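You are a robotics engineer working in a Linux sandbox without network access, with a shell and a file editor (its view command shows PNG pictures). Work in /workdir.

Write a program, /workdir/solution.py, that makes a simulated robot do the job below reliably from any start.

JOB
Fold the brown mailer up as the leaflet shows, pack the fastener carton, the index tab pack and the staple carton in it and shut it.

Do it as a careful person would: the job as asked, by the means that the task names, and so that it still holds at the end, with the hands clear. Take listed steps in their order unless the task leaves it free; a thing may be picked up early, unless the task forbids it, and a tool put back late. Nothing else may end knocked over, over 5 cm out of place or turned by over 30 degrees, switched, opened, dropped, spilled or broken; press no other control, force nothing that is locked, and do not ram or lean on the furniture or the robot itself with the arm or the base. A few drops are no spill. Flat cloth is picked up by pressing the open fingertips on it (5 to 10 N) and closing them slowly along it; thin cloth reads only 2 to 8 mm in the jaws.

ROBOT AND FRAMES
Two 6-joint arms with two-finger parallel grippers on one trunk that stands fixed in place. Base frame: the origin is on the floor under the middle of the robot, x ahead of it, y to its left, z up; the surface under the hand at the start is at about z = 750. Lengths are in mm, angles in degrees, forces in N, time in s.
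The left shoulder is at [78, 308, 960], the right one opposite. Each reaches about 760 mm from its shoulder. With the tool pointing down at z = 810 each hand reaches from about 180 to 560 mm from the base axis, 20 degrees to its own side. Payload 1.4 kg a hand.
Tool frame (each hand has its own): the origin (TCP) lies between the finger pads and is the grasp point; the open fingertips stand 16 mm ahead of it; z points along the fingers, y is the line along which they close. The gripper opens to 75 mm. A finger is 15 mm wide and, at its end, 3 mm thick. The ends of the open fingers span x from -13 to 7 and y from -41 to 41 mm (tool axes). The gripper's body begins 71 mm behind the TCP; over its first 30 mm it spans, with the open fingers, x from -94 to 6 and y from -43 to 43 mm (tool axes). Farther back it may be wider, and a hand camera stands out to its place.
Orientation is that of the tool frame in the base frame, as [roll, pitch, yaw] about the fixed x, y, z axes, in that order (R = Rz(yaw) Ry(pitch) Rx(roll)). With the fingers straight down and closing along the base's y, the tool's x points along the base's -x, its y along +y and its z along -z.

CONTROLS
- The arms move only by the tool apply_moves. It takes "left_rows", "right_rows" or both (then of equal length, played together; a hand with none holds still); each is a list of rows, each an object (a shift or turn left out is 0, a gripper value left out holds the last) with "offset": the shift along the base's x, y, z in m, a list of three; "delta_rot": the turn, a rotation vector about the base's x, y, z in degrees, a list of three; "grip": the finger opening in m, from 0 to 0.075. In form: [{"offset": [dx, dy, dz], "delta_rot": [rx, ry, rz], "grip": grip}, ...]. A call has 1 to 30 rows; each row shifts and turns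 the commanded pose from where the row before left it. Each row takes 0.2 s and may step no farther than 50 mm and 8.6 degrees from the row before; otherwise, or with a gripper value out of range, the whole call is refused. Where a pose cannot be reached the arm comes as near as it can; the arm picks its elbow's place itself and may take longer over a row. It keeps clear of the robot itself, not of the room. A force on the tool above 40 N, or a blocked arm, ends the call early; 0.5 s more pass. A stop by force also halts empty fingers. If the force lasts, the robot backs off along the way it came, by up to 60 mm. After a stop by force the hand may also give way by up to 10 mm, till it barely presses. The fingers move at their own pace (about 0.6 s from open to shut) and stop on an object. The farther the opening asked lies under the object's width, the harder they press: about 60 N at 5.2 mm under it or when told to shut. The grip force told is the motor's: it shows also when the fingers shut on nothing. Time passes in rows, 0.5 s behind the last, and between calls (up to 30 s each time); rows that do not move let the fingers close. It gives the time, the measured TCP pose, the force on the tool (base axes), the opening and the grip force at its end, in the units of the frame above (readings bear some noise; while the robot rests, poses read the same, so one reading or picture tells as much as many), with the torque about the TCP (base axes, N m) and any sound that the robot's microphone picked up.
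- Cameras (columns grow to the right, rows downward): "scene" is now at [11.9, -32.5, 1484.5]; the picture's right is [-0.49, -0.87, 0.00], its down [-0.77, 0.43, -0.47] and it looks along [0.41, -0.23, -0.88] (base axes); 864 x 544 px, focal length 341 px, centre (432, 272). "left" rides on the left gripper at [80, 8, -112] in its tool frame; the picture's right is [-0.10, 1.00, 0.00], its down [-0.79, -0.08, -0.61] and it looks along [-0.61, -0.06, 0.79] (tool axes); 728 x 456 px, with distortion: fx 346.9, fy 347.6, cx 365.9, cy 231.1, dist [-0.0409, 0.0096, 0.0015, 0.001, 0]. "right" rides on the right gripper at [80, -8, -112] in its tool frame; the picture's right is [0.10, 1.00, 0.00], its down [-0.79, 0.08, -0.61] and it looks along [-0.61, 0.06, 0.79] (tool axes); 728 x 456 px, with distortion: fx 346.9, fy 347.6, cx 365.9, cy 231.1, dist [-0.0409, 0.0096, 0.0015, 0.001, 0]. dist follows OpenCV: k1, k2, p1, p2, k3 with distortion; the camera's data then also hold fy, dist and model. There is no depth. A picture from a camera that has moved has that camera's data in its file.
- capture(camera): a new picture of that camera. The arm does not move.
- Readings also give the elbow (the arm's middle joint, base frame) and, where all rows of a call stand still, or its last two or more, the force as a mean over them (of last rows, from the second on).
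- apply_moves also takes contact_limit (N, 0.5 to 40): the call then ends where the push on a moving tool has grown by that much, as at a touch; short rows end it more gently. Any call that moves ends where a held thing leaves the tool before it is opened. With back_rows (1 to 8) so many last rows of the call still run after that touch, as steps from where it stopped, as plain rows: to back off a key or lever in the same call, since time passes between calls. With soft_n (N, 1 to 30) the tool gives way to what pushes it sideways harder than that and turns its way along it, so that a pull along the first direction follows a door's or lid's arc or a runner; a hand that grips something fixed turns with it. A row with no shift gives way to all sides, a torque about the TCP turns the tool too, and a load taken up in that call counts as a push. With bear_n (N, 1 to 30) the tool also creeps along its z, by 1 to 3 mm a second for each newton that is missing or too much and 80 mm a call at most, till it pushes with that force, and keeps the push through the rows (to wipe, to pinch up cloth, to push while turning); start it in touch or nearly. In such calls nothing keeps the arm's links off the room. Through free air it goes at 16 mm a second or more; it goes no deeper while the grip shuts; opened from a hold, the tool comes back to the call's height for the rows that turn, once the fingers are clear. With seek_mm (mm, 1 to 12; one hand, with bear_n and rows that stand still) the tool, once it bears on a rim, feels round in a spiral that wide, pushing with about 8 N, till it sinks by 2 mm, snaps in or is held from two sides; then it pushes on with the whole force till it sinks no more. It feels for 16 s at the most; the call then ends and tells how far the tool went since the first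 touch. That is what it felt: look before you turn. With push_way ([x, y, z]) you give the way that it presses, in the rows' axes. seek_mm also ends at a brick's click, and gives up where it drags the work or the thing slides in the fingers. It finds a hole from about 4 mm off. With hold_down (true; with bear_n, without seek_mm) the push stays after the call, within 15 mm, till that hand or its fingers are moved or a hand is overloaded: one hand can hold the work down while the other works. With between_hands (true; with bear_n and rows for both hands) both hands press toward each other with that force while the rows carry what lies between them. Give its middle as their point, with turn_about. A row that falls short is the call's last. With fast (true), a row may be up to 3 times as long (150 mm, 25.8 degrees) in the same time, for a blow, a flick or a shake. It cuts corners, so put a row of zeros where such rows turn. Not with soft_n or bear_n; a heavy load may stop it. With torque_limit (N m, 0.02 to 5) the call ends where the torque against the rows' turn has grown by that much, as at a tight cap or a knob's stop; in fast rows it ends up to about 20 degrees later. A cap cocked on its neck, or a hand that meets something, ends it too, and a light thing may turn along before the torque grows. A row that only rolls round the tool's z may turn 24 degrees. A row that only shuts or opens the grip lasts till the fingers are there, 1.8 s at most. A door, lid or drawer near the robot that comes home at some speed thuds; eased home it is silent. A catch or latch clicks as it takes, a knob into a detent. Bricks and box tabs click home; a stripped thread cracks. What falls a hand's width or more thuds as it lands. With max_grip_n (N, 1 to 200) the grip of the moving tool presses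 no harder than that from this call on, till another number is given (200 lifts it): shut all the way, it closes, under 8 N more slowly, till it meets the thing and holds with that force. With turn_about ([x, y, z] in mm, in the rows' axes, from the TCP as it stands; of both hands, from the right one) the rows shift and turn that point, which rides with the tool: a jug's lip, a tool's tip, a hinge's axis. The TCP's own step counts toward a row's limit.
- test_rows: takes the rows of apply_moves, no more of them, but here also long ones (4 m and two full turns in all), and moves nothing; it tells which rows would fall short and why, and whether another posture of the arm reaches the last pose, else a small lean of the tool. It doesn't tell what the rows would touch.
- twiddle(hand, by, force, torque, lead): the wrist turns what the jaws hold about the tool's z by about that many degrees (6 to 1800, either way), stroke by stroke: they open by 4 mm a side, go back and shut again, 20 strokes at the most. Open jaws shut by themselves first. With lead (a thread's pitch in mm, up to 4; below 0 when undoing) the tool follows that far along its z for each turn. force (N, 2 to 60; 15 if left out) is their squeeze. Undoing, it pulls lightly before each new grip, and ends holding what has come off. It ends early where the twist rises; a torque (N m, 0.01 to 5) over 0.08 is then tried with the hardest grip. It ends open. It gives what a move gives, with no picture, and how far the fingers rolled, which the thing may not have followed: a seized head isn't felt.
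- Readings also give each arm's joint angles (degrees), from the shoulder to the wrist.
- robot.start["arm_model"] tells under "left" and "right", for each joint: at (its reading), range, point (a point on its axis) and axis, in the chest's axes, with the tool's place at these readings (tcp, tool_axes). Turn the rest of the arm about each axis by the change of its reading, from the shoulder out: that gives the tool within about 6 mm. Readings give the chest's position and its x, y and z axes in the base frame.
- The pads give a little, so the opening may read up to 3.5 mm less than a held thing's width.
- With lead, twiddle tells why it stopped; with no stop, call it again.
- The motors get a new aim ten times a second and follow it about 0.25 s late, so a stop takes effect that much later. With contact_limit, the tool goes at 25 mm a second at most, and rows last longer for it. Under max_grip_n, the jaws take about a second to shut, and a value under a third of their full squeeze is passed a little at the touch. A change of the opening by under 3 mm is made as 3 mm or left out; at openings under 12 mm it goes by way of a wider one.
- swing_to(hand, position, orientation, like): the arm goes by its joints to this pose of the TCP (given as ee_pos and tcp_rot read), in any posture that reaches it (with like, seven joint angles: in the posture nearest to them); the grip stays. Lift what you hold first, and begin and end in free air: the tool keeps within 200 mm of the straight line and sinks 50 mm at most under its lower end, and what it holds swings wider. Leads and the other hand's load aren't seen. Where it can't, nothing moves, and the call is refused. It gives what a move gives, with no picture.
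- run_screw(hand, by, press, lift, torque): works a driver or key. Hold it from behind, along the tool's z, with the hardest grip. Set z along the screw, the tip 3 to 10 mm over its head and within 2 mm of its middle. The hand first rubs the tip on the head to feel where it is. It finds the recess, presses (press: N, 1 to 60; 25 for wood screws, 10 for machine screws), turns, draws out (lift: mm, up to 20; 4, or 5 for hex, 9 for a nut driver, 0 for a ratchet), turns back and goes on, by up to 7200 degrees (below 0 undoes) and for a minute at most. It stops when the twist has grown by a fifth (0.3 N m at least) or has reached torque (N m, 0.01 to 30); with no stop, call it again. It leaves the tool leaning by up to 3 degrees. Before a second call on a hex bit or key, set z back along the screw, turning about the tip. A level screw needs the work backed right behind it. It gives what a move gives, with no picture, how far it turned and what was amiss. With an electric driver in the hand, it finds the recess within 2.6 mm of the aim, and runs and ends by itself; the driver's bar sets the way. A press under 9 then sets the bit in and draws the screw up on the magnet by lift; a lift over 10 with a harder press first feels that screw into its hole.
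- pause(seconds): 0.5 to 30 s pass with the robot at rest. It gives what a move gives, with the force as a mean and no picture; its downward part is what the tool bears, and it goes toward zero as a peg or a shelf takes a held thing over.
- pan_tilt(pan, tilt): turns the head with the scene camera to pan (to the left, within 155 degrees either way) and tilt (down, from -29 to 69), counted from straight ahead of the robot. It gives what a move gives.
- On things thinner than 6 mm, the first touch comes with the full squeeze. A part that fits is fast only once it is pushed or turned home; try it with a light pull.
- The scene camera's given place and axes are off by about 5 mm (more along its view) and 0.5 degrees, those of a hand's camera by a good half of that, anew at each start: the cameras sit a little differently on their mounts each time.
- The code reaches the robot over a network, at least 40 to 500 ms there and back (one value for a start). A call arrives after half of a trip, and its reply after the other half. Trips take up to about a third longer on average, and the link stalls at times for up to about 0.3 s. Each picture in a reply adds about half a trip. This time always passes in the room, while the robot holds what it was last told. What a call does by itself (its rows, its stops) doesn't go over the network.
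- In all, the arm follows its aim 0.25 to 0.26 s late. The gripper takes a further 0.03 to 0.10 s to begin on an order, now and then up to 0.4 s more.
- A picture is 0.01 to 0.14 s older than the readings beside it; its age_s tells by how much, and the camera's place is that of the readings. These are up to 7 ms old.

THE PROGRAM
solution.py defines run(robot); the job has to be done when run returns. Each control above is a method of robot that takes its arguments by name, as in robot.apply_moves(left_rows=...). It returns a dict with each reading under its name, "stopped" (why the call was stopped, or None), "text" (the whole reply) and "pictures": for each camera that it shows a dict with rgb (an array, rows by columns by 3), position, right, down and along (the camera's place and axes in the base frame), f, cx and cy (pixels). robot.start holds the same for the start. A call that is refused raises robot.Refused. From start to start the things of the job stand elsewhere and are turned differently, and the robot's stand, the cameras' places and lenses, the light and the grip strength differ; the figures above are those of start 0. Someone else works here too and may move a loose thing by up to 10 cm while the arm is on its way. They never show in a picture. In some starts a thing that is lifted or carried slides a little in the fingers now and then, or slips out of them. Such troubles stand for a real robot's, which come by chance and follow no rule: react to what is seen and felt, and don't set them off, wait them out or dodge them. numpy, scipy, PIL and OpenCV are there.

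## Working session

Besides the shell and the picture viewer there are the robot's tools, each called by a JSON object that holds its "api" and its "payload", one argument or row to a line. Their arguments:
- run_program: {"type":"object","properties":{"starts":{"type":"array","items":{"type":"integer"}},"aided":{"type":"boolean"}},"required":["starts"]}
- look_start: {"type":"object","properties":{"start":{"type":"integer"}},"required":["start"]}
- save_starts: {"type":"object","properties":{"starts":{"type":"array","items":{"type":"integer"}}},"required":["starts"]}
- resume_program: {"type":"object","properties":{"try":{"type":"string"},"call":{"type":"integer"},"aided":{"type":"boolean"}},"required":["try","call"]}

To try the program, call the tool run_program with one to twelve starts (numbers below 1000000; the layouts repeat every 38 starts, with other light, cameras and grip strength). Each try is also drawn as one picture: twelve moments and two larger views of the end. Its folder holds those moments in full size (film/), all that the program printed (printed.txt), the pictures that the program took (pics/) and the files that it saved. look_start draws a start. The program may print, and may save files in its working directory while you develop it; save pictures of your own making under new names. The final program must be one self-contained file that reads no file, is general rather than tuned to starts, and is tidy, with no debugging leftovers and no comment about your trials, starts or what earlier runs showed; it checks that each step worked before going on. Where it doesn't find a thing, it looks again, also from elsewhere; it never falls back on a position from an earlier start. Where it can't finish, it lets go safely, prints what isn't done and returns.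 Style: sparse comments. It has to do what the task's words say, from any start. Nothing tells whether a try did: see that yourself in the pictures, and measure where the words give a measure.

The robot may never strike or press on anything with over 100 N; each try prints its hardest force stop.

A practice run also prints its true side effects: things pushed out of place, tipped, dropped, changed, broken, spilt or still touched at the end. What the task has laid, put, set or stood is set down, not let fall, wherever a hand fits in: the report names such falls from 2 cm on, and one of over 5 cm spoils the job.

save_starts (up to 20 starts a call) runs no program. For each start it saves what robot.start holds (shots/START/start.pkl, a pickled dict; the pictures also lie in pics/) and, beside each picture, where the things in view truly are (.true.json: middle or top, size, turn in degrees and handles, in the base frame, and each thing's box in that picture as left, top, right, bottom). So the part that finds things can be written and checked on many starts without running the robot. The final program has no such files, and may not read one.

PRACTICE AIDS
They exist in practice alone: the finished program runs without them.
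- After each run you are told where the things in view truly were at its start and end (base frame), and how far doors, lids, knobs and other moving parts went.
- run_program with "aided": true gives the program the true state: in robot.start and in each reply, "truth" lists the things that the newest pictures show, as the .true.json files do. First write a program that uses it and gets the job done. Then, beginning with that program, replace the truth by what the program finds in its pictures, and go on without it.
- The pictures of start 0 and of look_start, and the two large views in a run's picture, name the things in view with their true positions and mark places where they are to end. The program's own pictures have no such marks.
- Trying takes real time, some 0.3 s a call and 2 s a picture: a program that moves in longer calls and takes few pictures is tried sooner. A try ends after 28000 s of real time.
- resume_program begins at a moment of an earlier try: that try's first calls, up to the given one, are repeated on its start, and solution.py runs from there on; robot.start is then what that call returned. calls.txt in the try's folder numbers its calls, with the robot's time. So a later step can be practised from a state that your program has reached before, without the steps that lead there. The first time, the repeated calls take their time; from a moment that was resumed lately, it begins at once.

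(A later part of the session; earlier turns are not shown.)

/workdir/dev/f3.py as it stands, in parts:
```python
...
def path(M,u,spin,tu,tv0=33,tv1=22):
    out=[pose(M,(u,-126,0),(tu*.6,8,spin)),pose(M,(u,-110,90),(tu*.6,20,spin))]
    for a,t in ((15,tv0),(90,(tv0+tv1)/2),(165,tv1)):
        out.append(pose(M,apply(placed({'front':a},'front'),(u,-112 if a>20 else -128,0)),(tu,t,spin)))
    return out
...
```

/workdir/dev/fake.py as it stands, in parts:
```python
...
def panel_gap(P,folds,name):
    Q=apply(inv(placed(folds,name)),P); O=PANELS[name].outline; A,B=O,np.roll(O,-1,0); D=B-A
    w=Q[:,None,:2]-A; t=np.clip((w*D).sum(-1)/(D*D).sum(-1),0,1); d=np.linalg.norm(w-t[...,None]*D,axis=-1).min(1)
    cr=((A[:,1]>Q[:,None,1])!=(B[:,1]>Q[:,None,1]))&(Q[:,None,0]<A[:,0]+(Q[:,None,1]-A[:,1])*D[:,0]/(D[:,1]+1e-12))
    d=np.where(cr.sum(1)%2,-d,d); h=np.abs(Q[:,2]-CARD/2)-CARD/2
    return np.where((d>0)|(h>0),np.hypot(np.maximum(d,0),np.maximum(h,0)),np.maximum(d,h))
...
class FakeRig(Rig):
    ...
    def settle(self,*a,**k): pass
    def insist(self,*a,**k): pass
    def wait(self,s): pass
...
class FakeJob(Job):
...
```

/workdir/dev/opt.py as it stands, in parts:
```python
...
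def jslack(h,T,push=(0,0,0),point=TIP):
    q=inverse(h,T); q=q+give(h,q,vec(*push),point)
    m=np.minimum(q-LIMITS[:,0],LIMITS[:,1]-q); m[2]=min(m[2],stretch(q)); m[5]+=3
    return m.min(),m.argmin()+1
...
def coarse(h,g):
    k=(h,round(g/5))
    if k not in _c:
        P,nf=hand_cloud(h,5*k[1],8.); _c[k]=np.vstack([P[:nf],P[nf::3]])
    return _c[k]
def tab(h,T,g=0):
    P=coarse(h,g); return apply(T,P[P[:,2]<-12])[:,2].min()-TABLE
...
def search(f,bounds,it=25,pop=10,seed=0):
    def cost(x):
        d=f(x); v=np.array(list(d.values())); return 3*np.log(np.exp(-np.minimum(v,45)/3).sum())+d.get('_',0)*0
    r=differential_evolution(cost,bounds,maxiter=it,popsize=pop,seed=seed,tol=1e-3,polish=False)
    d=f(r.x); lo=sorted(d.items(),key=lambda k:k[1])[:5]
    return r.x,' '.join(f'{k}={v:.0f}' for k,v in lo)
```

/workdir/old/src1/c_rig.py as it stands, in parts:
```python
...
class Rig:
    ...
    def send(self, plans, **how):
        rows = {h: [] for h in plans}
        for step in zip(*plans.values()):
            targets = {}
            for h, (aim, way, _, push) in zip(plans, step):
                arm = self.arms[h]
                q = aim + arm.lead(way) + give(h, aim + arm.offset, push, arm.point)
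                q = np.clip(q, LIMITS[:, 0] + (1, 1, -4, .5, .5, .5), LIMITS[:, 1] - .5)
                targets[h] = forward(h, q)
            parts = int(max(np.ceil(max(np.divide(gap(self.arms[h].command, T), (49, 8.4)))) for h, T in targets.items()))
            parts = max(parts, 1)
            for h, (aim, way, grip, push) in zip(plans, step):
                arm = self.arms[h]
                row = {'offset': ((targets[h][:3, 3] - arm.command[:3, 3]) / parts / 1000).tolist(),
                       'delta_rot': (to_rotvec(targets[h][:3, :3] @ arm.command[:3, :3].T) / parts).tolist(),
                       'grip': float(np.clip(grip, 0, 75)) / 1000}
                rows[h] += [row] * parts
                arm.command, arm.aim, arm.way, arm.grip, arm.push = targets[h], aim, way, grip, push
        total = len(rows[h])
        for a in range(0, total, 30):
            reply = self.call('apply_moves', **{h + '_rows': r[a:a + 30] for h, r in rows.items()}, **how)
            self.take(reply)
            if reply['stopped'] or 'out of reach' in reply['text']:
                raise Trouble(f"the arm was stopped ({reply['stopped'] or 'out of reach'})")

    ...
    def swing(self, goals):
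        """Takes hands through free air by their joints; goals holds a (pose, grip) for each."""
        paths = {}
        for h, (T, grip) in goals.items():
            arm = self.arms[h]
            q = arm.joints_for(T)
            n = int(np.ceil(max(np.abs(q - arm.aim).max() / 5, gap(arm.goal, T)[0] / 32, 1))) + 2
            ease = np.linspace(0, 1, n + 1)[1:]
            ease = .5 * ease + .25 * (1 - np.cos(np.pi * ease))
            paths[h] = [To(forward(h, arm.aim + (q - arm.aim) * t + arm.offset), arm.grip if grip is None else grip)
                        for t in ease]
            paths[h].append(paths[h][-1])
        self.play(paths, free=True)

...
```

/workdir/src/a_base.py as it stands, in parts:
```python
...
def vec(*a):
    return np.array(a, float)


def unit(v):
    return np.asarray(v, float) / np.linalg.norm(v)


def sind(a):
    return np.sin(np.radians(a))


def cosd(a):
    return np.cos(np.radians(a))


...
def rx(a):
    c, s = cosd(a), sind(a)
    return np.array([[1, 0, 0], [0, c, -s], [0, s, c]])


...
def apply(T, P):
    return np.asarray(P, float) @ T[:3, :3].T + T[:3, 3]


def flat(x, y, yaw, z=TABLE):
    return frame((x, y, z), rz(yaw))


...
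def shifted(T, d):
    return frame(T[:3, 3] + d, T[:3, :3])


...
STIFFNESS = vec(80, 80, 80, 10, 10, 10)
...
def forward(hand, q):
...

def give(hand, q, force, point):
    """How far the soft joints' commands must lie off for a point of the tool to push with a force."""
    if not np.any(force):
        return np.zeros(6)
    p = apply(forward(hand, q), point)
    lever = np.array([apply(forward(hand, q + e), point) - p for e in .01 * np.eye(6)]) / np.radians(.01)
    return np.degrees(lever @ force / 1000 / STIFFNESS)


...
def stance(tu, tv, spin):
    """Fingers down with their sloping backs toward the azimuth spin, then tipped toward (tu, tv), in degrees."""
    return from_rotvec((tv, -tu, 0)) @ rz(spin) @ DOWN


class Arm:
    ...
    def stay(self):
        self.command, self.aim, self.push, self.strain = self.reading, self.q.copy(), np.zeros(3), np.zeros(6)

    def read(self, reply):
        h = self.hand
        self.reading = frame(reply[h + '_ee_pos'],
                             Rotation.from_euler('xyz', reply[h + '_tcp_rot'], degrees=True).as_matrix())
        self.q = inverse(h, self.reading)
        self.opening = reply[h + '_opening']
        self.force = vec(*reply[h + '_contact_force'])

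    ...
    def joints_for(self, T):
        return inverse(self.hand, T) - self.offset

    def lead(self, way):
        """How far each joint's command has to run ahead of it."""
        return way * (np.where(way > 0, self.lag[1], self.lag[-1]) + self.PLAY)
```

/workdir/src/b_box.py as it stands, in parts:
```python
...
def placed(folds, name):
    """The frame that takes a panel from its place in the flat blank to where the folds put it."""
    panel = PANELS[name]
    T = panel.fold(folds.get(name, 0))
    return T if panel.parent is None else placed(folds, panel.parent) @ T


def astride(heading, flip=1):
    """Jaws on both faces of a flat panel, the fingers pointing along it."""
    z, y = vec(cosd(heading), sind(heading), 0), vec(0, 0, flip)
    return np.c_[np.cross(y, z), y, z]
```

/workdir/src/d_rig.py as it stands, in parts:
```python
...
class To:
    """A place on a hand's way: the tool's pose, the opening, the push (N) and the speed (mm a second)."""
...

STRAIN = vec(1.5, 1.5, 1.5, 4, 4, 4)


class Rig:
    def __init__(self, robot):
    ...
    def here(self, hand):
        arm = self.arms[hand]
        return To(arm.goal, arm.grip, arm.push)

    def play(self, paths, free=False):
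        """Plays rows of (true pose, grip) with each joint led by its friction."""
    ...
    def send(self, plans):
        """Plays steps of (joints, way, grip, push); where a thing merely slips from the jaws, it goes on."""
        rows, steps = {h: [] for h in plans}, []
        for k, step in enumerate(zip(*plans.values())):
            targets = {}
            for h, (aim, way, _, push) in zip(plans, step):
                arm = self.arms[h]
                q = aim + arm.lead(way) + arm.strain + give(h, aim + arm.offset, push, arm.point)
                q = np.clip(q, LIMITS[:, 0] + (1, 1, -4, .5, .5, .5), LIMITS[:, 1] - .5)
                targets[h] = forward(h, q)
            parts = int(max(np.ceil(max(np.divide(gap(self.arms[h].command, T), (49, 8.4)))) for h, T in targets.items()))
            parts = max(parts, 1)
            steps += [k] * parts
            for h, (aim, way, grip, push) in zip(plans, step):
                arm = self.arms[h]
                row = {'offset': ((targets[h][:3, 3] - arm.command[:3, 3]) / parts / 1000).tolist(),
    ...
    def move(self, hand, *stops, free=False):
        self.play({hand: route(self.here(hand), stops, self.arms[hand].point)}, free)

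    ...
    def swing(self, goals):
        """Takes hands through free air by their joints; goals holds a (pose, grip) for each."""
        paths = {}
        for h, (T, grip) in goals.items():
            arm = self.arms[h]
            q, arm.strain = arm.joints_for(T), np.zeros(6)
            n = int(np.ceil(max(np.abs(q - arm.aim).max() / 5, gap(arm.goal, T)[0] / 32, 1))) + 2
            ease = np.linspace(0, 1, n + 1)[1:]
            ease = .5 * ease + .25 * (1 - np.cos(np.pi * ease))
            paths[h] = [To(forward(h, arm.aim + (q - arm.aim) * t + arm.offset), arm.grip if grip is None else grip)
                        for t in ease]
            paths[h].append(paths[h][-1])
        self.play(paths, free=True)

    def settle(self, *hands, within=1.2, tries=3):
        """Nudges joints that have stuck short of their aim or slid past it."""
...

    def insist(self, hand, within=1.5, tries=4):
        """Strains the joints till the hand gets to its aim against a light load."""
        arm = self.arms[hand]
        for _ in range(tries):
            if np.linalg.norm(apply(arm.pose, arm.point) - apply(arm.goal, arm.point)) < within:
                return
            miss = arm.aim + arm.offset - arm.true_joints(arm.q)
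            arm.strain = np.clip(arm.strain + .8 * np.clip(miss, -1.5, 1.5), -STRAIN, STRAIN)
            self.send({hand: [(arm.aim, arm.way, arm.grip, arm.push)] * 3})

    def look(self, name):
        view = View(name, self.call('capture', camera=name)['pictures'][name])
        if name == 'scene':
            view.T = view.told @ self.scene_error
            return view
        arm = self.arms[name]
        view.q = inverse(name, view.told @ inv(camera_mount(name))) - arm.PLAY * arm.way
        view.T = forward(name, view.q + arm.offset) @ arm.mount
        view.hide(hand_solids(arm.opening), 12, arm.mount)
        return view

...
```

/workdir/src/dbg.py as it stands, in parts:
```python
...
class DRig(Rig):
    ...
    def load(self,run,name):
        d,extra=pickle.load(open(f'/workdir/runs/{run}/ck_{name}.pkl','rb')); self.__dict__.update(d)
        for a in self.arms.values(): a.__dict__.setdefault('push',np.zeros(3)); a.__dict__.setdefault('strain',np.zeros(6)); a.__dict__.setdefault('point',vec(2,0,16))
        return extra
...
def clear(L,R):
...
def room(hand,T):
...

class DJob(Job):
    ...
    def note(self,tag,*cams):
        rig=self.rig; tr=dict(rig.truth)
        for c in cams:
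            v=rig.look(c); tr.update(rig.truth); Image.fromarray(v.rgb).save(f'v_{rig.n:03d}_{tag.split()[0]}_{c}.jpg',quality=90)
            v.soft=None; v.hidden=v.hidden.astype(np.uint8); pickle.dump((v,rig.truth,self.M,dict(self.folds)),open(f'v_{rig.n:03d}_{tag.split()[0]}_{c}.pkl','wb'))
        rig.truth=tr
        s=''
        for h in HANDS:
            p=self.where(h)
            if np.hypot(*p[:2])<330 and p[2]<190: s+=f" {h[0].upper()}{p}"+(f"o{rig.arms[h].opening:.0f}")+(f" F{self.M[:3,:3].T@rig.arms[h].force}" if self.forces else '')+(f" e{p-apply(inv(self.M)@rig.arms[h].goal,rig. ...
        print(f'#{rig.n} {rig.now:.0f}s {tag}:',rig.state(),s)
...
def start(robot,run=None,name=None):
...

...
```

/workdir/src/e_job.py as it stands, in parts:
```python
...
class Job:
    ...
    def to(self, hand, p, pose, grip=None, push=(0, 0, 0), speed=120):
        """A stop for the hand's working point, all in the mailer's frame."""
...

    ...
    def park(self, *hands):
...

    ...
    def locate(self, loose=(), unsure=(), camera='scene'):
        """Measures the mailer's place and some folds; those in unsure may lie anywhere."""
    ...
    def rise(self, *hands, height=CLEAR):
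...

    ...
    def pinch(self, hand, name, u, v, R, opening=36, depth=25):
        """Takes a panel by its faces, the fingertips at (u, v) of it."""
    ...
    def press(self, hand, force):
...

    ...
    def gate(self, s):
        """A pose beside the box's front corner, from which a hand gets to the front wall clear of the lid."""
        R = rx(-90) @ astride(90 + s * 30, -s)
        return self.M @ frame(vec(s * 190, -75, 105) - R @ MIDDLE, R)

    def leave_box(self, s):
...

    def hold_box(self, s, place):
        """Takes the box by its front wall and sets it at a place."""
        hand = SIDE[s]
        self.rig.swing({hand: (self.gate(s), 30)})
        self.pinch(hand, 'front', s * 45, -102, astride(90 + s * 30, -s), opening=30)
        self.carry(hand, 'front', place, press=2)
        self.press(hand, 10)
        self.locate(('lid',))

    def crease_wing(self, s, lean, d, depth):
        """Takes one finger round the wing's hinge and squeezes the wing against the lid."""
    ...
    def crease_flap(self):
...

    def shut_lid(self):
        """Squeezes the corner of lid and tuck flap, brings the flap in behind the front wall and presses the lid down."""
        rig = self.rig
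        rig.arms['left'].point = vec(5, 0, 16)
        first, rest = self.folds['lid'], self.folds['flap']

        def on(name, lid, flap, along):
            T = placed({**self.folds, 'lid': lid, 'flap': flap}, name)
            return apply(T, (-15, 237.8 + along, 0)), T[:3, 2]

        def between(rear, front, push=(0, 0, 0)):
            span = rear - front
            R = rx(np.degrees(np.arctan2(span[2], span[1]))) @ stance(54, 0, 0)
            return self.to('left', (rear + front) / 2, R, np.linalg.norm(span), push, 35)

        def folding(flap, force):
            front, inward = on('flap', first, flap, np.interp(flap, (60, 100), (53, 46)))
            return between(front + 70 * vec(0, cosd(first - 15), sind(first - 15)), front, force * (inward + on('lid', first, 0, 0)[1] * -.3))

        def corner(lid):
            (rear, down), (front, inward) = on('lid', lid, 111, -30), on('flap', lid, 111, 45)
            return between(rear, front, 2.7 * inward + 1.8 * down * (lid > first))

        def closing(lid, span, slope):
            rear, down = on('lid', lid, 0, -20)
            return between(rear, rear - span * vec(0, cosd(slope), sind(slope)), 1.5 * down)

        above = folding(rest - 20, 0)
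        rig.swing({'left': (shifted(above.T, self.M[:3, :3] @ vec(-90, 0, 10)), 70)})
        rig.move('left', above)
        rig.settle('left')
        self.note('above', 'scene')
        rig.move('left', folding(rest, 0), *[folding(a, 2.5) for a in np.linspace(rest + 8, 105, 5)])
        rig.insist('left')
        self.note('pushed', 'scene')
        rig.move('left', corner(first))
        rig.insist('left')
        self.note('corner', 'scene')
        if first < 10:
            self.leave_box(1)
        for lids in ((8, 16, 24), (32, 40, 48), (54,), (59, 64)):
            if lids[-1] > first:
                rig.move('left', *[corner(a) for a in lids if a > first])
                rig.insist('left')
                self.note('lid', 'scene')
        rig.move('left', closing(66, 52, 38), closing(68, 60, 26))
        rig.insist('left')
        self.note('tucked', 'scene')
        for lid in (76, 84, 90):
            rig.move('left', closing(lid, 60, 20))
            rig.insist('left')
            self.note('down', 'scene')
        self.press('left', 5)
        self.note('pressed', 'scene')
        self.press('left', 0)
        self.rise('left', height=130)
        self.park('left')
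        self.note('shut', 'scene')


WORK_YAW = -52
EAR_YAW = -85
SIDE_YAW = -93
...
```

View /workdir/dev/v.png

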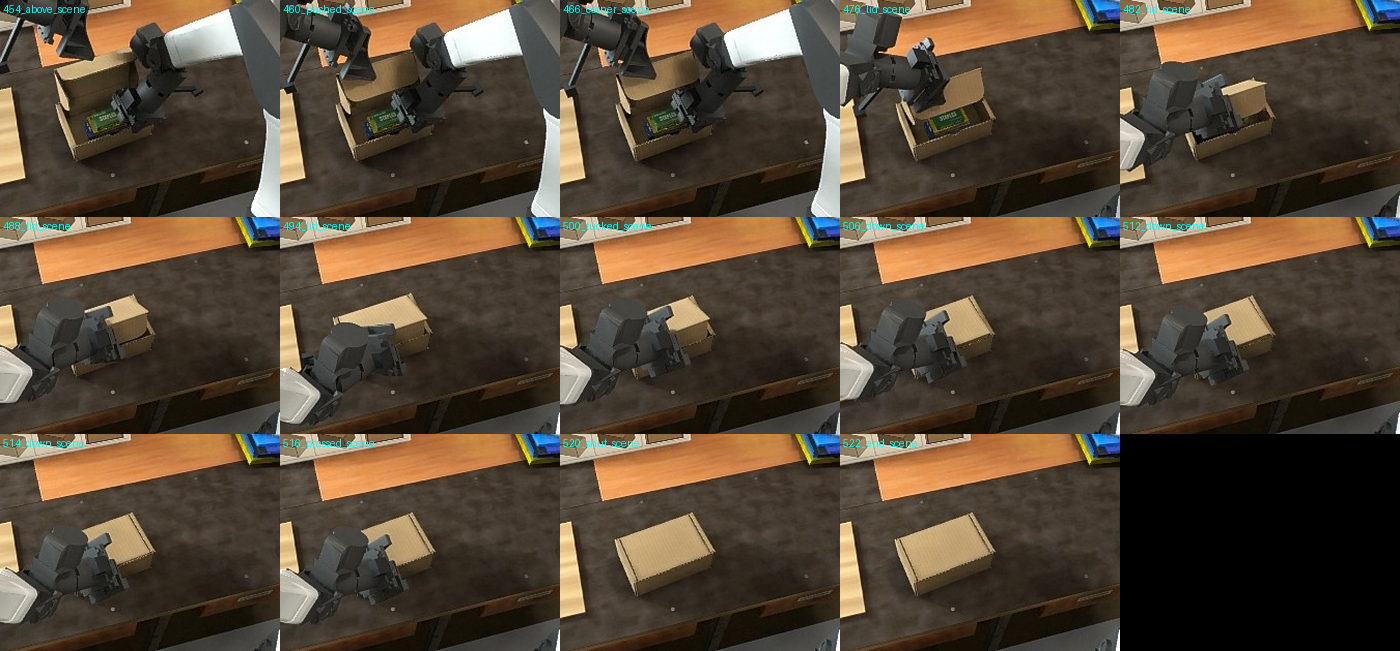

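```bash
cd /workdir; python - <<'E'
s=open('src/a_base.py').read()
s=s.replace("""        self.command, self.aim, self.push, self.strain = self.reading, self.q.copy(), np.zeros(3), np.zeros(6)
""","""        self.command, self.aim, self.push = self.reading, self.q.copy(), np.zeros(3)
""")
open('src/a_base.py','w').write(s)
s=open('src/d_rig.py').read()
s=s.replace("q = aim + arm.lead(way) + arm.strain + give(","q = aim + arm.lead(way) + give(")
s=s.replace("""            q, arm.strain = arm.joints_for(T), np.zeros(6)
""","""            q = arm.joints_for(T)
""")
a=s.index("    def insist("); b=s.index("    def look(")
s=s[:a]+'''    def insist(self, hand, way, tries=4):
        """Pushes harder along a way till the hand gets to its aim against a light load; gives the force added."""
        arm, added = self.arms[hand], 0
        for _ in range(tries):
            short = (apply(arm.goal, arm.point) - apply(arm.pose, arm.point)) @ way
            if short < 1.5:
                break
            more = np.clip(.12 * short, .3, .8)
            self.play({hand: [To(arm.goal, arm.grip, arm.push + more * way)] * 2})
            added += more
        return added

'''+s[b:]
s=s.replace("STRAIN = vec(1.5, 1.5, 1.5, 4, 4, 4)\n\n\n","")
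open('src/d_rig.py','w').write(s)
s=open('src/dbg.py').read()
s=s.replace(" a.__dict__.setdefault('strain',np.zeros(6));","").replace(" s{rig.arms[h].strain}"," p{self.M[:3,:3].T@rig.arms[h].push}")
open('src/dbg.py','w').write(s)
s=open('dev/fake.py').read()
s=s.replace("def insist(self,*a,**k): pass","def insist(self,*a,**k): return 0")
open('dev/fake.py','w').write(s)
s=open('src/e_job.py').read()
a=s.index("    def shut_lid(self):"); b=s.index("\nWORK_YAW = -52")
s=s[:a]+'''    def shut_lid(self):
        """Squeezes the corner of lid and tuck flap, brings the flap in behind the front wall and presses the lid down."""
        rig = self.rig
        rig.arms['left'].point = vec(5, 0, 16)
        first, rest = self.folds['lid'], self.folds['flap']

        def on(name, lid, flap, along):
            T = placed({**self.folds, 'lid': lid, 'flap': flap}, name)
            return apply(T, (-15, 237.8 + along, 0)), T[:3, 2]

        def between(rear, front, push=(0, 0, 0)):
            span = rear - front
            R = rx(np.degrees(np.arctan2(span[2], span[1]))) @ stance(54, 0, 0)
            return self.to('left', (rear + front) / 2, R, np.linalg.norm(span), push, 35)

        def folding(flap, force):
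            front, inward = on('flap', first, flap, np.interp(flap, (60, 100), (53, 46)))
            return between(front + 70 * vec(0, cosd(first - 15), sind(first - 15)), front,
                           force * (inward - .3 * on('lid', first, 0, 0)[1]))

        def corner(lid, force):
            (rear, down), (front, inward) = on('lid', lid, 114, -30), on('flap', lid, 114, 45)
            return between(rear, front, force * down + 1.8 * unit(inward + down))

        def closing(lid, span, slope, force):
            rear, down = on('lid', lid, 0, -20)
            return between(rear, rear - span * vec(0, cosd(slope), sind(slope)), force * down)

        above = folding(rest - 20, 0)
        rig.swing({'left': (shifted(above.T, self.M[:3, :3] @ vec(-90, 0, 10)), 70)})
        rig.move('left', above)
        rig.settle('left')
        self.note('above', 'scene')
        rig.move('left', folding(rest, 0), *[folding(a, 2.2) for a in np.linspace(rest + 8, 108, 5)])
        rig.insist('left', self.M[:3, :3] @ on('flap', first, 108, 0)[1])
        self.note('pushed', 'scene')
        rig.move('left', corner(first, -.8))
        self.note('corner', 'scene')
        if first < 10:
            self.leave_box(1)
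        force, now = 1.2, first
        for lid in (45, 55, 65):
            if lid > now:
                rig.move('left', *[corner(a, force) for a in np.arange(lid, now, -7)[::-1]])
                force += rig.insist('left', self.M[:3, :3] @ on('lid', lid, 0, 0)[1])
                now = lid
                self.note('lid', 'scene')
        rig.move('left', closing(67, 52, 38, force + .5), closing(69, 60, 26, force + .5))
        self.note('tucked', 'scene')
        rig.move('left', *[closing(a, 60, 20, force) for a in (76, 84, 90)])
        self.note('down', 'scene')
        self.press('left', 5)
        self.note('pressed', 'scene')
        self.press('left', 0)
        self.rise('left', height=130)
        self.park('left')
        self.note('shut', 'scene')

'''+s[b:]
open('src/e_job.py','w').write(s)
E
cat > solution.py <<'E'
import sys; sys.path.insert(0,'/workdir/src')
from dbg import *
def run(robot):
    job=start(robot,'052_start38','wing2'); rig=job.rig; rig.watch=('lid','tuck flap'); job.forces=False; job.errors=True
    job.shut_lid()
    job.folds.update(lid=90,flap=90); job.locate(('lid',))
E
```

```text
(no output)
```

{"api": "resume_program", "payload": {
  "try": "052_start38",
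  "call": 450,
  "aided": true
}}

```text
start 38: the program ran to its end; ended at 1057 s after 33 calls; force stops 0; side effects: none; picture: runs/055_start38/film.png
truly, at the start (base frame, mm): brown mailer middle [455.0, -299.0, 751.0], turned -12.0 degrees; fastener carton middle [379.0, 147.0, 766.0], turned -94.0 degrees; brown mailer inside top [456.0, -295.0, 753.0], turned -12.0 degrees; index tab pack middle [464.0, 147.0, 766.0], turned -90.0 degrees; staple carton middle [549.0, 147.0, 766.0], turned -87.0 degrees; brown mailer left outer wall middle [330.0, -272.0, 751.0], turned to -0.0 degrees (shut 90.0, open 0.0); brown mailer left wall top middle [293.0, -264.0, 751.0], turned to -0.0 degrees (shut 90.0, open 0.0); brown mailer left back ear middle [362.0, -186.0, 751.0], turned to 0.0 degrees (shut 90.0, open 0.0); brown mailer left inner wall middle [257.0, -255.0, 751.0], turned to -0.0 degrees (shut 90.0, open 0.0); brown mailer left front ear middle [323.0, -363.0, 751.0], turned to -0.0 degrees (shut 90.0, open 0.0); brown mailer left lid wing middle [390.0, -98.0, 751.0], turned to 0.0 degrees (shut 90.0, open 0.0); brown mailer back wall middle [475.0, -209.0, 751.0], turned to -0.0 degrees (shut 90.0, open 0.0); brown mailer front wall middle [435.0, -389.0, 751.0], turned to 0.0 degrees (shut 90.0, open 0.0); brown mailer lid middle [495.0, -121.0, 751.0], turned to 0.0 degrees (shut 90.0, open 0.0); brown mailer right back ear middle [588.0, -236.0, 751.0], turned to 0.0 degrees (shut 90.0, open 0.0); brown mailer right outer wall middle [580.0, -327.0, 751.0], turned to -0.0 degrees (shut 90.0, open 0.0)
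truly, at the end (base frame, mm): brown mailer middle [430.0, -122.0, 751.0], turned -84.0 degrees; brown mailer right front ear middle [409.0, -215.0, 784.0], turned to 89.5 degrees (shut 90.0, open 0.0); brown mailer right wall top middle [440.0, -212.0, 821.0], turned to 88.5 degrees (shut 90.0, open 0.0); brown mailer right outer wall middle [441.0, -215.0, 786.0], turned to 89.6 degrees (shut 90.0, open 0.0); brown mailer tuck flap middle [370.0, -129.0, 876.0], turned to 60.7 degrees (shut 90.0, open 0.0); brown mailer front wall middle [374.0, -129.0, 786.0], turned to 90.8 degrees (shut 90.0, open 0.0); brown mailer lid middle [442.0, -121.0, 854.0], turned to 51.6 degrees (shut 90.0, open 0.0); cleaning drawer middle [413.0, -650.0, 637.0], slid to 0.0 (shut 0.0, open 270.0); goods board middle [464.0, 147.0, 754.0], turned -90.0 degrees
truly, parts that move: brown mailer left outer wall turns from 90 (shut) to 0 (open) degrees: -0 at the start, -0 to 89.6 on the way, 89.6 at the end; brown mailer left wall top turns from 90 (shut) to 0 (open) degrees: -0 at the start, -0 to 88.5 on the way, 88.5 at the end; brown mailer left back ear turns from 90 (shut) to 0 (open) degrees: 0 at the start, 0 to 89.5 on the way, 89.5 at the end; brown mailer left inner wall turns from 90 (shut) to 0 (open) degrees: -0 at the start, -0 to 90.9 on the way, 90.9 at the end; brown mailer left front ear turns from 90 (shut) to 0 (open) degrees: -0 at the start, -0 to -0 on the way, -0 at the end; brown mailer left lid wing turns from 90 (shut) to 0 (open) degrees: 0 at the start, 0 to 95.4 on the way, 95.2 at the end; brown mailer back wall turns from 90 (shut) to 0 (open) degrees: -0 at the start, -0 to 91.1 on the way, 91 at the end; brown mailer front wall turns from 90 (shut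) to 0 (open) degrees: 0 at the start, 0 to 91.1 on the way, 90.8 at the end
```

```bash
cd /workdir; dev/o 60 | sed 's/ R\[.*//'
```

```text
#456 1010s above: M=421,-123,751 -83 t0 L=-1.2 lw=95.4 rw=98.5 T=66.4 
#460 1016s pushed: M=421,-123,751 -83 t0 L=3.7 lw=95.4 rw=98.5 T=106.0  L[-13.5  53.9 162.4]o70 e[1.5 4.1 2. ] p[-0.   1.5 -2.8]
#462 1018s corner: M=421,-123,751 -83 t0 L=5.2 lw=95.4 rw=98.5 T=105.4  L[-13.2  41.5 165.5]o45 e[1.8 1.6 7.1] p[-0.  -0.2 -1.5]
#468 1035s lid: M=421,-123,751 -83 t0 L=50.9 lw=95.3 rw=98.5 T=99.7  L[-14.3 -31.2 115. ]o45 e[  0.7 -14.5  -4.4] p[ 0.  -0.5 -2.6]
#470 1038s lid: M=423,-123,751 -83 t0 L=64.1 lw=95.3 rw=98.5 T=97.9  L[-14.8 -37.2  94. ]o45 e[  0.2 -13.1 -11.6] p[ 0.  -0.1 -2.7]
#472 1040s lid: M=430,-122,751 -84 t0 L=72.9 lw=95.2 rw=98.5 T=91.3  L[-15.1 -39.   80.3]o45 e[ -0.1 -10.  -10.4] p[-0.   0.4 -2.6]
#474 1042s tucked: M=430,-122,751 -84 t0 L=66.0 lw=95.2 rw=98.5 T=66.9  L[-12.1 -52.   98.3]o60 e[2.9 0.3 5.7] p[ 0.  -0.6 -1.6]
#476 1045s down: M=430,-122,751 -84 t0 L=84.9 lw=95.2 rw=98.5 T=63.8  L[-12.2 -58.8  67.3]o60 e[2.8 1.9 4.2] p[ 0.  -0.  -1.2]
#478 1047s pressed: M=430,-122,751 -84 t0 L=85.7 lw=95.2 rw=98.5 T=57.0  L[-12.6 -59.4  64.3]o60 e[2.4 1.3 1.2] p[ 0.  0. -5.]
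#482 1056s shut: M=430,-122,751 -84 t0 L=51.6 rw=98.4 T=60.7 
#483 1056s located [ 420.6 -126.1] -85.0 lid=101.6(37/84) [133 328]: M=430,-122,751 -84 t0 L=51.6 rw=98.4 T=60.7 
```

```bash
cd /workdir; python - <<'E'
s=open('src/a_base.py').read()
s=s.replace('''def give(hand, q, force, point):
    """How far the soft joints' commands must lie off for a point of the tool to push with a force."""
    if not np.any(force):
        return np.zeros(6)
    p = apply(forward(hand, q), point)
    lever = np.array([apply(forward(hand, q + e), point) - p for e in .01 * np.eye(6)]) / np.radians(.01)
    return np.degrees(lever @ force / 1000 / STIFFNESS)
''','''def levers(hand, q, point):
    """How far a point of the tool goes for a radian of each joint."""
    p = apply(forward(hand, q), point)
    return np.array([apply(forward(hand, q + e), point) - p for e in .01 * np.eye(6)]) / np.radians(.01)


def give(hand, q, force, point):
    """How far the soft joints' commands must lie off for a point of the tool to push with a force."""
    return np.degrees(levers(hand, q, point) @ force / 1000 / STIFFNESS) if np.any(force) else np.zeros(6)
''')
open('src/a_base.py','w').write(s)
s=open('src/d_rig.py').read()
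a=s.index("    def insist("); b=s.index("    def look(")
s=s[:a]+'''    def follow(self, hand, stops, added=(0, 0, 0)):
        """Goes from stop to stop against a light load, adding to the push what the hand's lag tells; gives that."""
        arm, added = self.arms[hand], vec(*added)
        for stop in stops:
            self.move(hand, To(stop.T, stop.grip, stop.push + added, stop.speed))
            lever = levers(hand, arm.q, arm.point)
            short = apply(arm.goal, arm.point) - apply(arm.pose, arm.point)
            added += .55 * np.linalg.solve(lever.T @ (lever / STIFFNESS[:, None]) / 1000 + np.eye(3), short)
            added = np.clip(added, -3, 3)
        return added

'''+s[b:]
open('src/d_rig.py','w').write(s)
s=open('dev/fake.py').read()
s=s.replace("    def insist(self,*a,**k): return 0\n","")
open('dev/fake.py','w').write(s)
s=open('src/e_job.py').read()
a=s.index("        def corner(lid, force):"); b=s.index("        self.press('left', 5)\n        self.note('pressed'")
s=s[:a]+'''        def corner(lid):
            flap = np.interp(lid, (40, 60), (114, 118))
            (rear, down), (front, inward) = on('lid', lid, flap, -30), on('flap', lid, flap, 45)
            slid = vec(0, np.interp(lid, (35, 65), (0, 5)), 0)
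            return between(rear + slid, front + slid, .8 * down + 2.4 * unit(inward + down))

        def closing(lid, span, slope):
            rear, down = on('lid', lid, 0, -22)
            return between(rear + (0, 5, 0), rear + (0, 5, 0) - span * vec(0, cosd(slope), sind(slope)), 2.3 * down)

        above = folding(rest - 20, 0)
        rig.swing({'left': (shifted(above.T, self.M[:3, :3] @ vec(-90, 0, 10)), 70)})
        rig.move('left', above)
        rig.settle('left')
        self.note('above', 'scene')
        rig.move('left', folding(rest, 0))
        added = rig.follow('left', [folding(a, 2.2) for a in np.linspace(rest + 12, 110, 4)])
        self.note('pushed', 'scene')
        added = rig.follow('left', [corner(first + 2)], added)
        self.note('corner', 'scene')
        if first < 10:
            self.leave_box(1)
        for lid in np.arange(65, first + 3, -5)[::-1]:
            added = rig.follow('left', [corner(lid)], added)
            self.note('lid', 'scene')
        rig.move('left', closing(68, 52, 38), closing(71, 60, 26))
        self.note('tucked', 'scene')
        rig.follow('left', [closing(a, 60, 20) for a in (77, 83, 89)])
        self.note('down', 'scene')
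'''+s[b:]
open('src/e_job.py','w').write(s)
E
```

```text
(no output)
```

{"api": "resume_program", "payload": {
  "try": "052_start38",
  "call": 450,
  "aided": true
}}

```text
start 38: the program ran to its end; ended at 1076 s after 57 calls; force stops 0; side effects: none; picture: runs/056_start38/film.png
truly, at the start (base frame, mm): brown mailer middle [455.0, -299.0, 751.0], turned -12.0 degrees; fastener carton middle [379.0, 147.0, 766.0], turned -94.0 degrees; brown mailer inside top [456.0, -295.0, 753.0], turned -12.0 degrees; index tab pack middle [464.0, 147.0, 766.0], turned -90.0 degrees; staple carton middle [549.0, 147.0, 766.0], turned -87.0 degrees; brown mailer left outer wall middle [330.0, -272.0, 751.0], turned to -0.0 degrees (shut 90.0, open 0.0); brown mailer left wall top middle [293.0, -264.0, 751.0], turned to -0.0 degrees (shut 90.0, open 0.0); brown mailer left back ear middle [362.0, -186.0, 751.0], turned to 0.0 degrees (shut 90.0, open 0.0); brown mailer left inner wall middle [257.0, -255.0, 751.0], turned to -0.0 degrees (shut 90.0, open 0.0); brown mailer left front ear middle [323.0, -363.0, 751.0], turned to -0.0 degrees (shut 90.0, open 0.0); brown mailer left lid wing middle [390.0, -98.0, 751.0], turned to 0.0 degrees (shut 90.0, open 0.0); brown mailer back wall middle [475.0, -209.0, 751.0], turned to -0.0 degrees (shut 90.0, open 0.0); brown mailer front wall middle [435.0, -389.0, 751.0], turned to 0.0 degrees (shut 90.0, open 0.0); brown mailer lid middle [495.0, -121.0, 751.0], turned to 0.0 degrees (shut 90.0, open 0.0); brown mailer right back ear middle [588.0, -236.0, 751.0], turned to 0.0 degrees (shut 90.0, open 0.0); brown mailer right outer wall middle [580.0, -327.0, 751.0], turned to -0.0 degrees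 (shut 90.0, open 0.0)
truly, at the end (base frame, mm): brown mailer middle [435.0, -118.0, 751.0], turned -82.0 degrees; brown mailer right front ear middle [416.0, -212.0, 785.0], turned to 89.5 degrees (shut 90.0, open 0.0); brown mailer right wall top middle [448.0, -208.0, 821.0], turned to 88.5 degrees (shut 90.0, open 0.0); brown mailer right outer wall middle [448.0, -211.0, 786.0], turned to 89.6 degrees (shut 90.0, open 0.0); brown mailer right inner wall middle [447.0, -204.0, 787.0], turned to 90.9 degrees (shut 90.0, open 0.0); brown mailer front wall middle [377.0, -127.0, 786.0], turned to 89.3 degrees (shut 90.0, open 0.0); brown mailer lid middle [435.0, -118.0, 818.0], turned to 91.3 degrees (shut 90.0, open 0.0); cleaning drawer middle [413.0, -650.0, 637.0], slid to 0.0 (shut 0.0, open 270.0); goods board middle [464.0, 147.0, 754.0], turned -90.0 degrees; brown mailer back wall middle [491.0, -110.0, 786.0], turned to 91.1 degrees (shut 90.0, open 0.0)
truly, parts that move: brown mailer left outer wall turns from 90 (shut) to 0 (open) degrees: -0 at the start, -0 to 89.6 on the way, 89.6 at the end; brown mailer left wall top turns from 90 (shut) to 0 (open) degrees: -0 at the start, -0 to 88.5 on the way, 88.5 at the end; brown mailer left back ear turns from 90 (shut) to 0 (open) degrees: 0 at the start, 0 to 89.5 on the way, 89.5 at the end; brown mailer left inner wall turns from 90 (shut) to 0 (open) degrees: -0 at the start, -0 to 90.9 on the way, 90.9 at the end; brown mailer left front ear turns from 90 (shut) to 0 (open) degrees: -0 at the start, -0 to -0 on the way, -0 at the end; brown mailer left lid wing turns from 90 (shut) to 0 (open) degrees: 0 at the start, 0 to 95.4 on the way, 95.2 at the end; brown mailer back wall turns from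 90 (shut) to 0 (open) degrees: -0 at the start, -0 to 91.1 on the way, 91.1 at the end; brown mailer front wall turns from 90 (shut) to 0 (open) degrees: 0 at the start, 0 to 90 on the way, 89.3 at the end
```

```bash
cd /workdir; dev/o 60 | sed 's/ R\[.*//; s/ lw=.....//; s/ rw=.....//'
```

```text
#456 1010s above: M=421,-123,751 -83 t0 L=-1.2rw=98.5 T=66.4 
#462 1017s pushed: M=421,-123,751 -83 t0 L=5.3rw=98.5 T=98.2  L[-11.8  50.5 165.8]o70 e[3.2 0.2 7. ] p[-0.5  0.9 -1.3]
#464 1019s corner: M=421,-123,751 -83 t0 L=7.4rw=98.5 T=100.1  L[-11.6  26.1 164.3]o45 e[  3.4 -10.7   6.6] p[-0.6 -2.6 -1.7]
#470 1033s lid: M=421,-123,751 -83 t0 L=10.8rw=98.5 T=101.1  L[-11.9  18.  160. ]o45 e[  3.1 -14.5   3.6] p[-0.6 -1.7 -2.3]
#472 1035s lid: M=421,-123,751 -83 t0 L=11.9rw=98.5 T=108.7  L[-13.8  17.1 154.7]o45 e[ 1.2 -7.9  0.9] p[-0.7 -0.6 -2.8]
#474 1037s lid: M=421,-123,751 -83 t0 L=13.0rw=98.5 T=112.3  L[-15.2  14.1 152.4]o45 e[-0.2 -3.8  1.8] p[-0.6  0.2 -3.1]
#476 1039s lid: M=421,-123,751 -83 t0 L=15.3rw=98.5 T=114.7  L[-16.3  11.4 148.4]o45 e[-1.3  0.3  1.7] p[-0.4  0.7 -3.5]
#478 1041s lid: M=421,-123,751 -83 t0 L=19.5rw=98.5 T=114.7  L[-16.5   5.7 145.1]o45 e[-1.5  1.1  2.8] p[-0.1  1.  -3.9]
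#480 1043s lid: M=421,-123,751 -83 t0 L=25.1rw=98.5 T=114.7  L[-16.7  -1.6 139.4]o45 e[-1.7 -0.2  2. ] p[ 0.4  1.4 -4.4]
#482 1044s lid: M=421,-123,751 -83 t0 L=31.0rw=98.5 T=114.7  L[-16.5  -7.8 132.9]o45 e[-1.5 -0.8  1. ] p[ 0.9  1.8 -4.8]
#484 1047s lid: M=425,-122,751 -83 t0 L=40.6rw=98.5 T=111.2  L[-18.3 -14.4 123.3]o45 e[-3.3 -3.1 -2.6] p[ 1.3  2.3 -5.2]
#486 1049s lid: M=429,-120,751 -83 t0 L=46.5rw=98.5 T=109.6  L[-19.2 -16.4 116.2]o44 e[-4.2 -1.7 -3.1] p[ 1.8  2.7 -5.4]
#488 1051s lid: M=432,-121,751 -84 t0 L=59.3rw=98.5 T=109.5  L[-18.4 -21.2  98.1]o45 e[ -3.4  -3.7 -14.4] p[ 2.4  2.9 -5.6]
#490 1053s lid: M=433,-119,751 -84 t0 L=64.1rw=98.5 T=109.3  L[-19.9 -22.8  91.7]o42 e[ -4.9  -3.2 -13.6] p[ 1.8  2.9 -4.4]
#492 1055s lid: M=435,-119,751 -84 t0 L=68.7rw=98.5 T=108.3  L[-20.1 -23.8  84.1]o42 e[ -5.1  -2.7 -14. ] p[ 1.5  3.  -3.5]
#494 1057s lid: M=444,-119,751 -84 t0 L=67.8rw=98.4 T=105.2  L[-18.9 -19.5  87.2]o42 e[-3.9  2.9 -3.4] p[ 1.3  3.  -2.6]
#496 1059s tucked: M=436,-119,751 -82 t0 L=66.8rw=98.4 T=104.3  L[-15.5 -41.4  94.2]o60 e[-0.5  5.2  5.2] p[ 0.  -0.8 -2.2]
#500 1064s down: M=435,-118,751 -82 t0 L=88.2rw=98.4 T=91.4  L[-16.4 -53.9  62.3]o60 e[-1.4 -0.3 -2.3] p[-0.5 -0.5 -1.3]
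#502 1065s pressed: M=435,-118,751 -82 t0 L=91.3rw=98.4  L[-18.2 -55.6  56.4]o60 e[-3.2 -2.  -8.2] p[ 0.  0. -5.]
#506 1075s shut: M=435,-118,751 -82 t0 L=91.3
#507 1075s located [ 424.1 -123.3] -83.0 lid=96.4(68/75) [218 328]: M=435,-118,751 -82 t0 L=91.3
```

```bash
cd /workdir; python - <<'E'
s=open('src/d_rig.py').read()
a=s.index("    def follow("); b=s.index("    def look(")
s=s[:a]+'''    def follow(self, hand, stop, way, added):
        """Goes to a stop with some push added along a way, and gives the push that its lag calls for next."""
        arm = self.arms[hand]
        self.move(hand, To(stop.T, stop.grip, stop.push + added * way, stop.speed))
        lever = levers(hand, arm.q, arm.point)
        stiffness = way @ np.linalg.solve(lever.T @ (lever / STIFFNESS[:, None]) / 1000 + np.eye(3), way)
        short = (apply(arm.goal, arm.point) - apply(arm.pose, arm.point)) @ way
        return np.clip(added + .45 * stiffness * short, -2.5, 2.5)

'''+s[b:]
open('src/d_rig.py','w').write(s)
s=open('src/e_job.py').read()
a=s.index("    def shut_lid(self):"); b=s.index("\nWORK_YAW = -52")
s=s[:a]+'''    def back_up(self):
        """Sets the right hand's shut fingers against the back wall."""
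        self.rig.arms['right'].point = TIP
        pose = (-48, -7, 90)
        self.rig.swing({'right': (self.to('right', (150, 95, 70), pose).T, 0)})
        self.rig.move('right', self.to('right', (20, 70, 25), pose))
        self.rig.settle('right')
        self.rig.move('right', self.to('right', (20, 59.5, 25), pose, speed=20))
        self.note('backed', 'scene')

    def shut_lid(self):
        """Squeezes the corner of lid and tuck flap, brings the flap in behind the front wall and presses the lid down."""
        rig, turn = self.rig, self.M[:3, :3]
        rig.arms['left'].point = vec(5, 0, 16)
        first, rest = self.folds['lid'], self.folds['flap']

        def on(name, lid, flap, along):
            return apply(placed({**self.folds, 'lid': lid, 'flap': flap}, name), (0, 237.8 + along, 0))

        def onward(a):
            return vec(0, -cosd(a), -sind(a))

        def between(rear, front, push):
            span = rear - front
            R = rx(np.degrees(np.arctan2(span[2], span[1]))) @ stance(54, 0, 0)
            return self.to('left', (rear + front) / 2, R, np.linalg.norm(span), push, 35)

        def folding(flap, force):
            front = on('flap', first, flap, np.interp(flap, (60, 100), (53, 46)))
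            return between(front - 70 * onward(first - 15), front, force * onward(first + flap + 15))

        def corner(lid):
            push = np.interp(lid, (25, 50), (4.5, 3)) * onward(lid + 104) + np.interp(lid, (10, 25), (2.2, 1.6)) * onward(lid + 14)
            return between(on('lid', lid, 114, -30), on('flap', lid, 114, 45), push)

        def closing(lid, span, slope):
            rear = on('lid', lid, 0, -22)
            return between(rear, rear + span * onward(slope), 2.3 * onward(lid))

        above = folding(rest - 20, 0)
        rig.swing({'left': (shifted(above.T, turn @ vec(-100, 0, 10)), 70)})
        rig.move('left', above)
        rig.settle('left')
        self.note('above', 'scene')
        rig.move('left', folding(rest, 0), *[folding(a, 2.8) for a in np.linspace(rest + 10, 110, 5)])
        self.note('pushed', 'scene')
        added = 0
        for lid in np.arange(65, first, -6)[::-1]:
            added = rig.follow('left', corner(lid), turn @ onward(lid + 14), added)
            self.note(f'lid {lid} {added:.1f}', 'scene')
        rig.move('left', closing(68, 52, 38), closing(71, 60, 26))
        self.note('tucked', 'scene')
        rig.move('left', *[closing(a, 60, 20) for a in (77, 83, 89)])
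        self.note('down', 'scene')
        self.press('left', 5)
        self.note('pressed', 'scene')
        self.press('left', 0)
        self.rise('left', height=130)
        rig.move('right', self.to('right', (20, 75, 25), (-48, -7, 90), speed=40), self.to('right', (150, 95, 70), (-48, -7, 90)))
        self.park(*HANDS)
        self.note('shut', 'scene')

'''+s[b:]
s=s.replace("self.pinch(hand, 'front', s * 45, -102, astride(90 + s * 30, -s), opening=30)","self.pinch(hand, 'front', s * 52, -102, astride(90 + s * HOLD_LEAN, -s), opening=30)")
s=s.replace("R = rx(-90) @ astride(90 + s * 30, -s)","R = rx(-90) @ astride(90 + s * HOLD_LEAN, -s)")
s+="HOLD_LEAN = 38\n"
open('src/e_job.py','w').write(s)
E
cd dev; cat > g4.py <<'E'
from fake import *
F={'front':90,'back':90,'lid':0,**{f'{a} {b}':90 for a in ('left','right') for b in ('front ear','back ear','outer','top','inner')}}
j=FakeJob(374,-70,-130); j.folds=dict(F); j.panels=False
j.hold_box(-1,flat(395,-105,-108)); j.note('held')
j.crease_wing(1,60,60,36)
j.leave_box(-1); j.note('x')
j.hold_box(1,flat(412,-125,-83)); j.note('held')
j.crease_flap()
j.folds['flap']=116; j.rig.move('right',j.rig.here('right')); j.note('flap116'); j.folds['flap']=66
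j.crease_wing(-1,76,47,33)
j.leave_box(1); j.note('left')
j.back_up()
j.shut_lid()
print(j.worst)
E
python g4.py | grep -v '^  lid.*: llid=-1$'
```

```text
  pinched front: lroom=19
  behind: rlid=9
  half: rlid=-1
  squeezed: rlid=1
  wing: rlid=-1
  pinched front: rlid=12
  held: rlid=12
  pinched: llid=-1
  bent: lJ=7j4 llid=-1
  flap: lJ=7j4 llid=-1
  flap116: rlid=12
  behind: lJ=9j4 llid=9
  half: llid=-1
  squeezed: llid=-1
  wing: llid=-1
  left: rJ=-2j6 rlid=12
  backed: rJ=-35j4 rlid=-1
  above: lJ=6j3
  pushed: lJ=9j3 llid=-1
  lid 41 0.0: llid=-0
  lid 47 0.0: llid=9
  shut: llid=-1 rJ=-60j4 rlid=-1
{'hh': (37, 'lid 5 0.0', '@2/3'), 'lJ': (6, 'above', 'j3'), 'lroom': (19, 'pinched front', ''), 'llid': (-1, 'lid 35 0.0', ''), 'llink': (29, 'x', ''), 'ltab': (46, 'wing', ''), 'rJ': (-60, 'shut', 'j4'), 'rroom': (34, 'pinched front', ''), 'rlid': (-1, 'shut', ''), 'rlink': (22, 'left', ''), 'rtab': (35, 'shut', '')}
```

```bash
cd /workdir/dev; cat > g7.py <<'E'
from opt import *
F={'front':90,'back':90,**{f'{a} {b}':90 for a in ('left','right') for b in ('front ear','back ear','outer','top','inner')},'left wing':98,'right wing':98,'flap':66}
def Lp(M,a):
    L=placed({**F,'lid':a},'lid'); return pose(M,apply(L,(0,126.6+88,22)),rx(a-15)@stance(54,0,0),vec(5,0,16))
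for X,Y,yaw in ((412,-125,-83),(390,-110,-78),(390,-90,-85),(400,-110,-95)):
    M=flat(X,Y,yaw); Ls=[Lp(M,a) for a in (0,30,66)]
    print(X,Y,yaw,'L',[round(jslack('left',T)[0]) for T in Ls+[shifted(Ls[0],(0,0,35))]],round(min(room('left',T) for T in Ls)))
    for lid in (0,):
        def f(x):
            T=pose(M,(x[3],59.5,x[4]),x[:3]); T2=pose(M,(x[3]+90,80,x[4]+30),x[:3])
            P=coarse('right',0); Q=apply(inv(M)@T,P[P[:,2]<-40])
            return dict(J=min(jslack('right',T)[0],jslack('right',T2)[0]),tab=tab('right',T),lid=2*min(panel_gap(Q,{**F,'lid':lid},n).min() for n in ('lid','flap','back','right wing','right outer')),
                        hh=min(clear(L,T) for L in Ls[lid>0:]))
        x,s=search(f,[(-75,-10),(-30,15),(-30,200),(15,45),(20,50)],it=18,pop=8); print('  ',lid,x.round(),s)
E
time python g7.py
```

```text
412 -125 -83 L [22, 67, 38, 16] 72
   0 [-51.   8.  -8.  45.  48.] lid=4 tab=8 J=20 hh=75
390 -110 -78 L [43, 64, 36, 36] 45
   0 [-28.  -2.  91.  37.  26.] lid=4 J=5 hh=25 tab=47
390 -90 -85 L [36, 62, 31, 29] 55
   0 [-29.  -6.  91.  36.  23.] J=11 lid=11 hh=30 tab=41
400 -110 -95 L [10, 55, 34, 4] 69
   0 [-30.  -9.  92.  32.  23.] lid=17 J=18 hh=30 tab=39
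real	0m13.828s
user	0m13.473s
sys	0m0.494s
```

```bash
cd /workdir/dev; cat > g8.py <<'E'
from opt import *
F={'front':90,'back':90,**{f'{a} {b}':90 for a in ('left','right') for b in ('front ear','back ear','outer','top','inner')},'left wing':98,'right wing':98,'flap':66}
def Lp(M,a,u=0):
    L=placed({**F,'lid':a},'lid'); return pose(M,apply(L,(u,126.6+88,22)),rx(a-15)@stance(54,0,0),vec(5,0,16))
for X,Y,yaw in ((412,-125,-83),(395,-105,-82)):
    M=flat(X,Y,yaw); Ls=[Lp(M,a) for a in (26,45,66)]
    for st in ((-30,0,90),(-24,0,90),(-36,0,90),(-30,4,90),(-30,8,90)):
        Ts=[pose(M,p,st) for p in ((32,60,28),(32,72,28),(70,76,85),(150,70,90))]
        print(X,st,[round(jslack('right',T)[0]) for T in Ts],round(min(clear(L,T) for L in Ls for T in Ts)))
E
python g8.py
```

```text
412 (-30, 0, 90) [25, 19, 10, 4] 27
412 (-24, 0, 90) [24, 18, 10, 6] 25
412 (-36, 0, 90) [24, 18, 9, -1] 33
412 (-30, 4, 90) [33, 28, 18, 12] 26
412 (-30, 8, 90) [42, 36, 27, 20] 26
395 (-30, 0, 90) [31, 25, 17, 11] 27
395 (-24, 0, 90) [30, 24, 17, 13] 25
395 (-36, 0, 90) [31, 25, 17, 8] 33
395 (-30, 4, 90) [40, 34, 25, 19] 26
395 (-30, 8, 90) [49, 43, 34, 27] 26
```

```bash
cd /workdir; python - <<'E'
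s=open('src/e_job.py').read()
a=s.index("    def back_up(self):"); b=s.index("    def shut_lid(self):")
s=s[:a]+'''    def backstop(self):
        """The right hand's way to the back wall, which its shut fingers back up."""
        self.rig.arms['right'].point = TIP
        return [self.to('right', p, (-36, lean, 90), 0, speed=speed) for p, lean, speed in
                (((120, 72, 105), 12, 90), ((55, 74, 60), 6, 90), ((30, 70, 28), 2, 60), ((30, 61, 28), 2, 20))]

'''+s[b:]
s=s.replace('''        added = 0
        for lid in np.arange(65, first, -6)[::-1]:
''','''        added, backstop = 0, None
        for lid in np.arange(65, first, -6)[::-1]:
            if lid > 30 and not backstop:
                if first < 10:
                    self.leave_box(1)
                backstop = self.backstop()
                rig.swing({'right': (backstop[0].T, 0)})
                rig.move('right', *backstop[1:3])
                rig.settle('right')
                rig.move('right', backstop[3])
''')
s=s.replace('''        rig.move('right', self.to('right', (20, 75, 25), (-48, -7, 90), speed=40), self.to('right', (150, 95, 70), (-48, -7, 90)))
''','''        rig.move('right', *backstop[2::-1])
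''')
open('src/e_job.py','w').write(s)
E
cd dev; sed -i "s/^j.leave_box(1); j.note('left')/j.carry('right','front',flat(395,-105,-82))/; /^j.back_up/d" g4.py; python g4.py | tail -12
```

```text
  above: rlid=6
  pushed: hh=24@10/11 llid=-1
  lid 5 0.0: hh=23@0/3 llid=-1
  lid 11 0.0: hh=23@1/2 llid=-1
  lid 17 0.0: hh=23@0/2 llid=-1
  lid 23 0.0: llid=-1
  lid 29 0.0: llid=-1
  lid 35 0.0: rJ=-0j6 rlid=-1 llid=-1
  lid 41 0.0: llid=-0
  lid 47 0.0: llid=9
  shut: llid=-1 rlid=5
{'hh': (23, 'lid 17 0.0', '@0/2'), 'lJ': (7, 'flap', 'j4'), 'lroom': (19, 'pinched front', ''), 'llid': (-1, 'shut', ''), 'llink': (29, 'x', ''), 'ltab': (46, 'wing', ''), 'rJ': (0, 'lid 35 0.0', 'j6'), 'rroom': (34, 'pinched front', ''), 'rlid': (-1, 'lid 35 0.0', ''), 'rlink': (18, 'lid 35 0.0', ''), 'rtab': (47, 'lid 35 0.0', '')}
```

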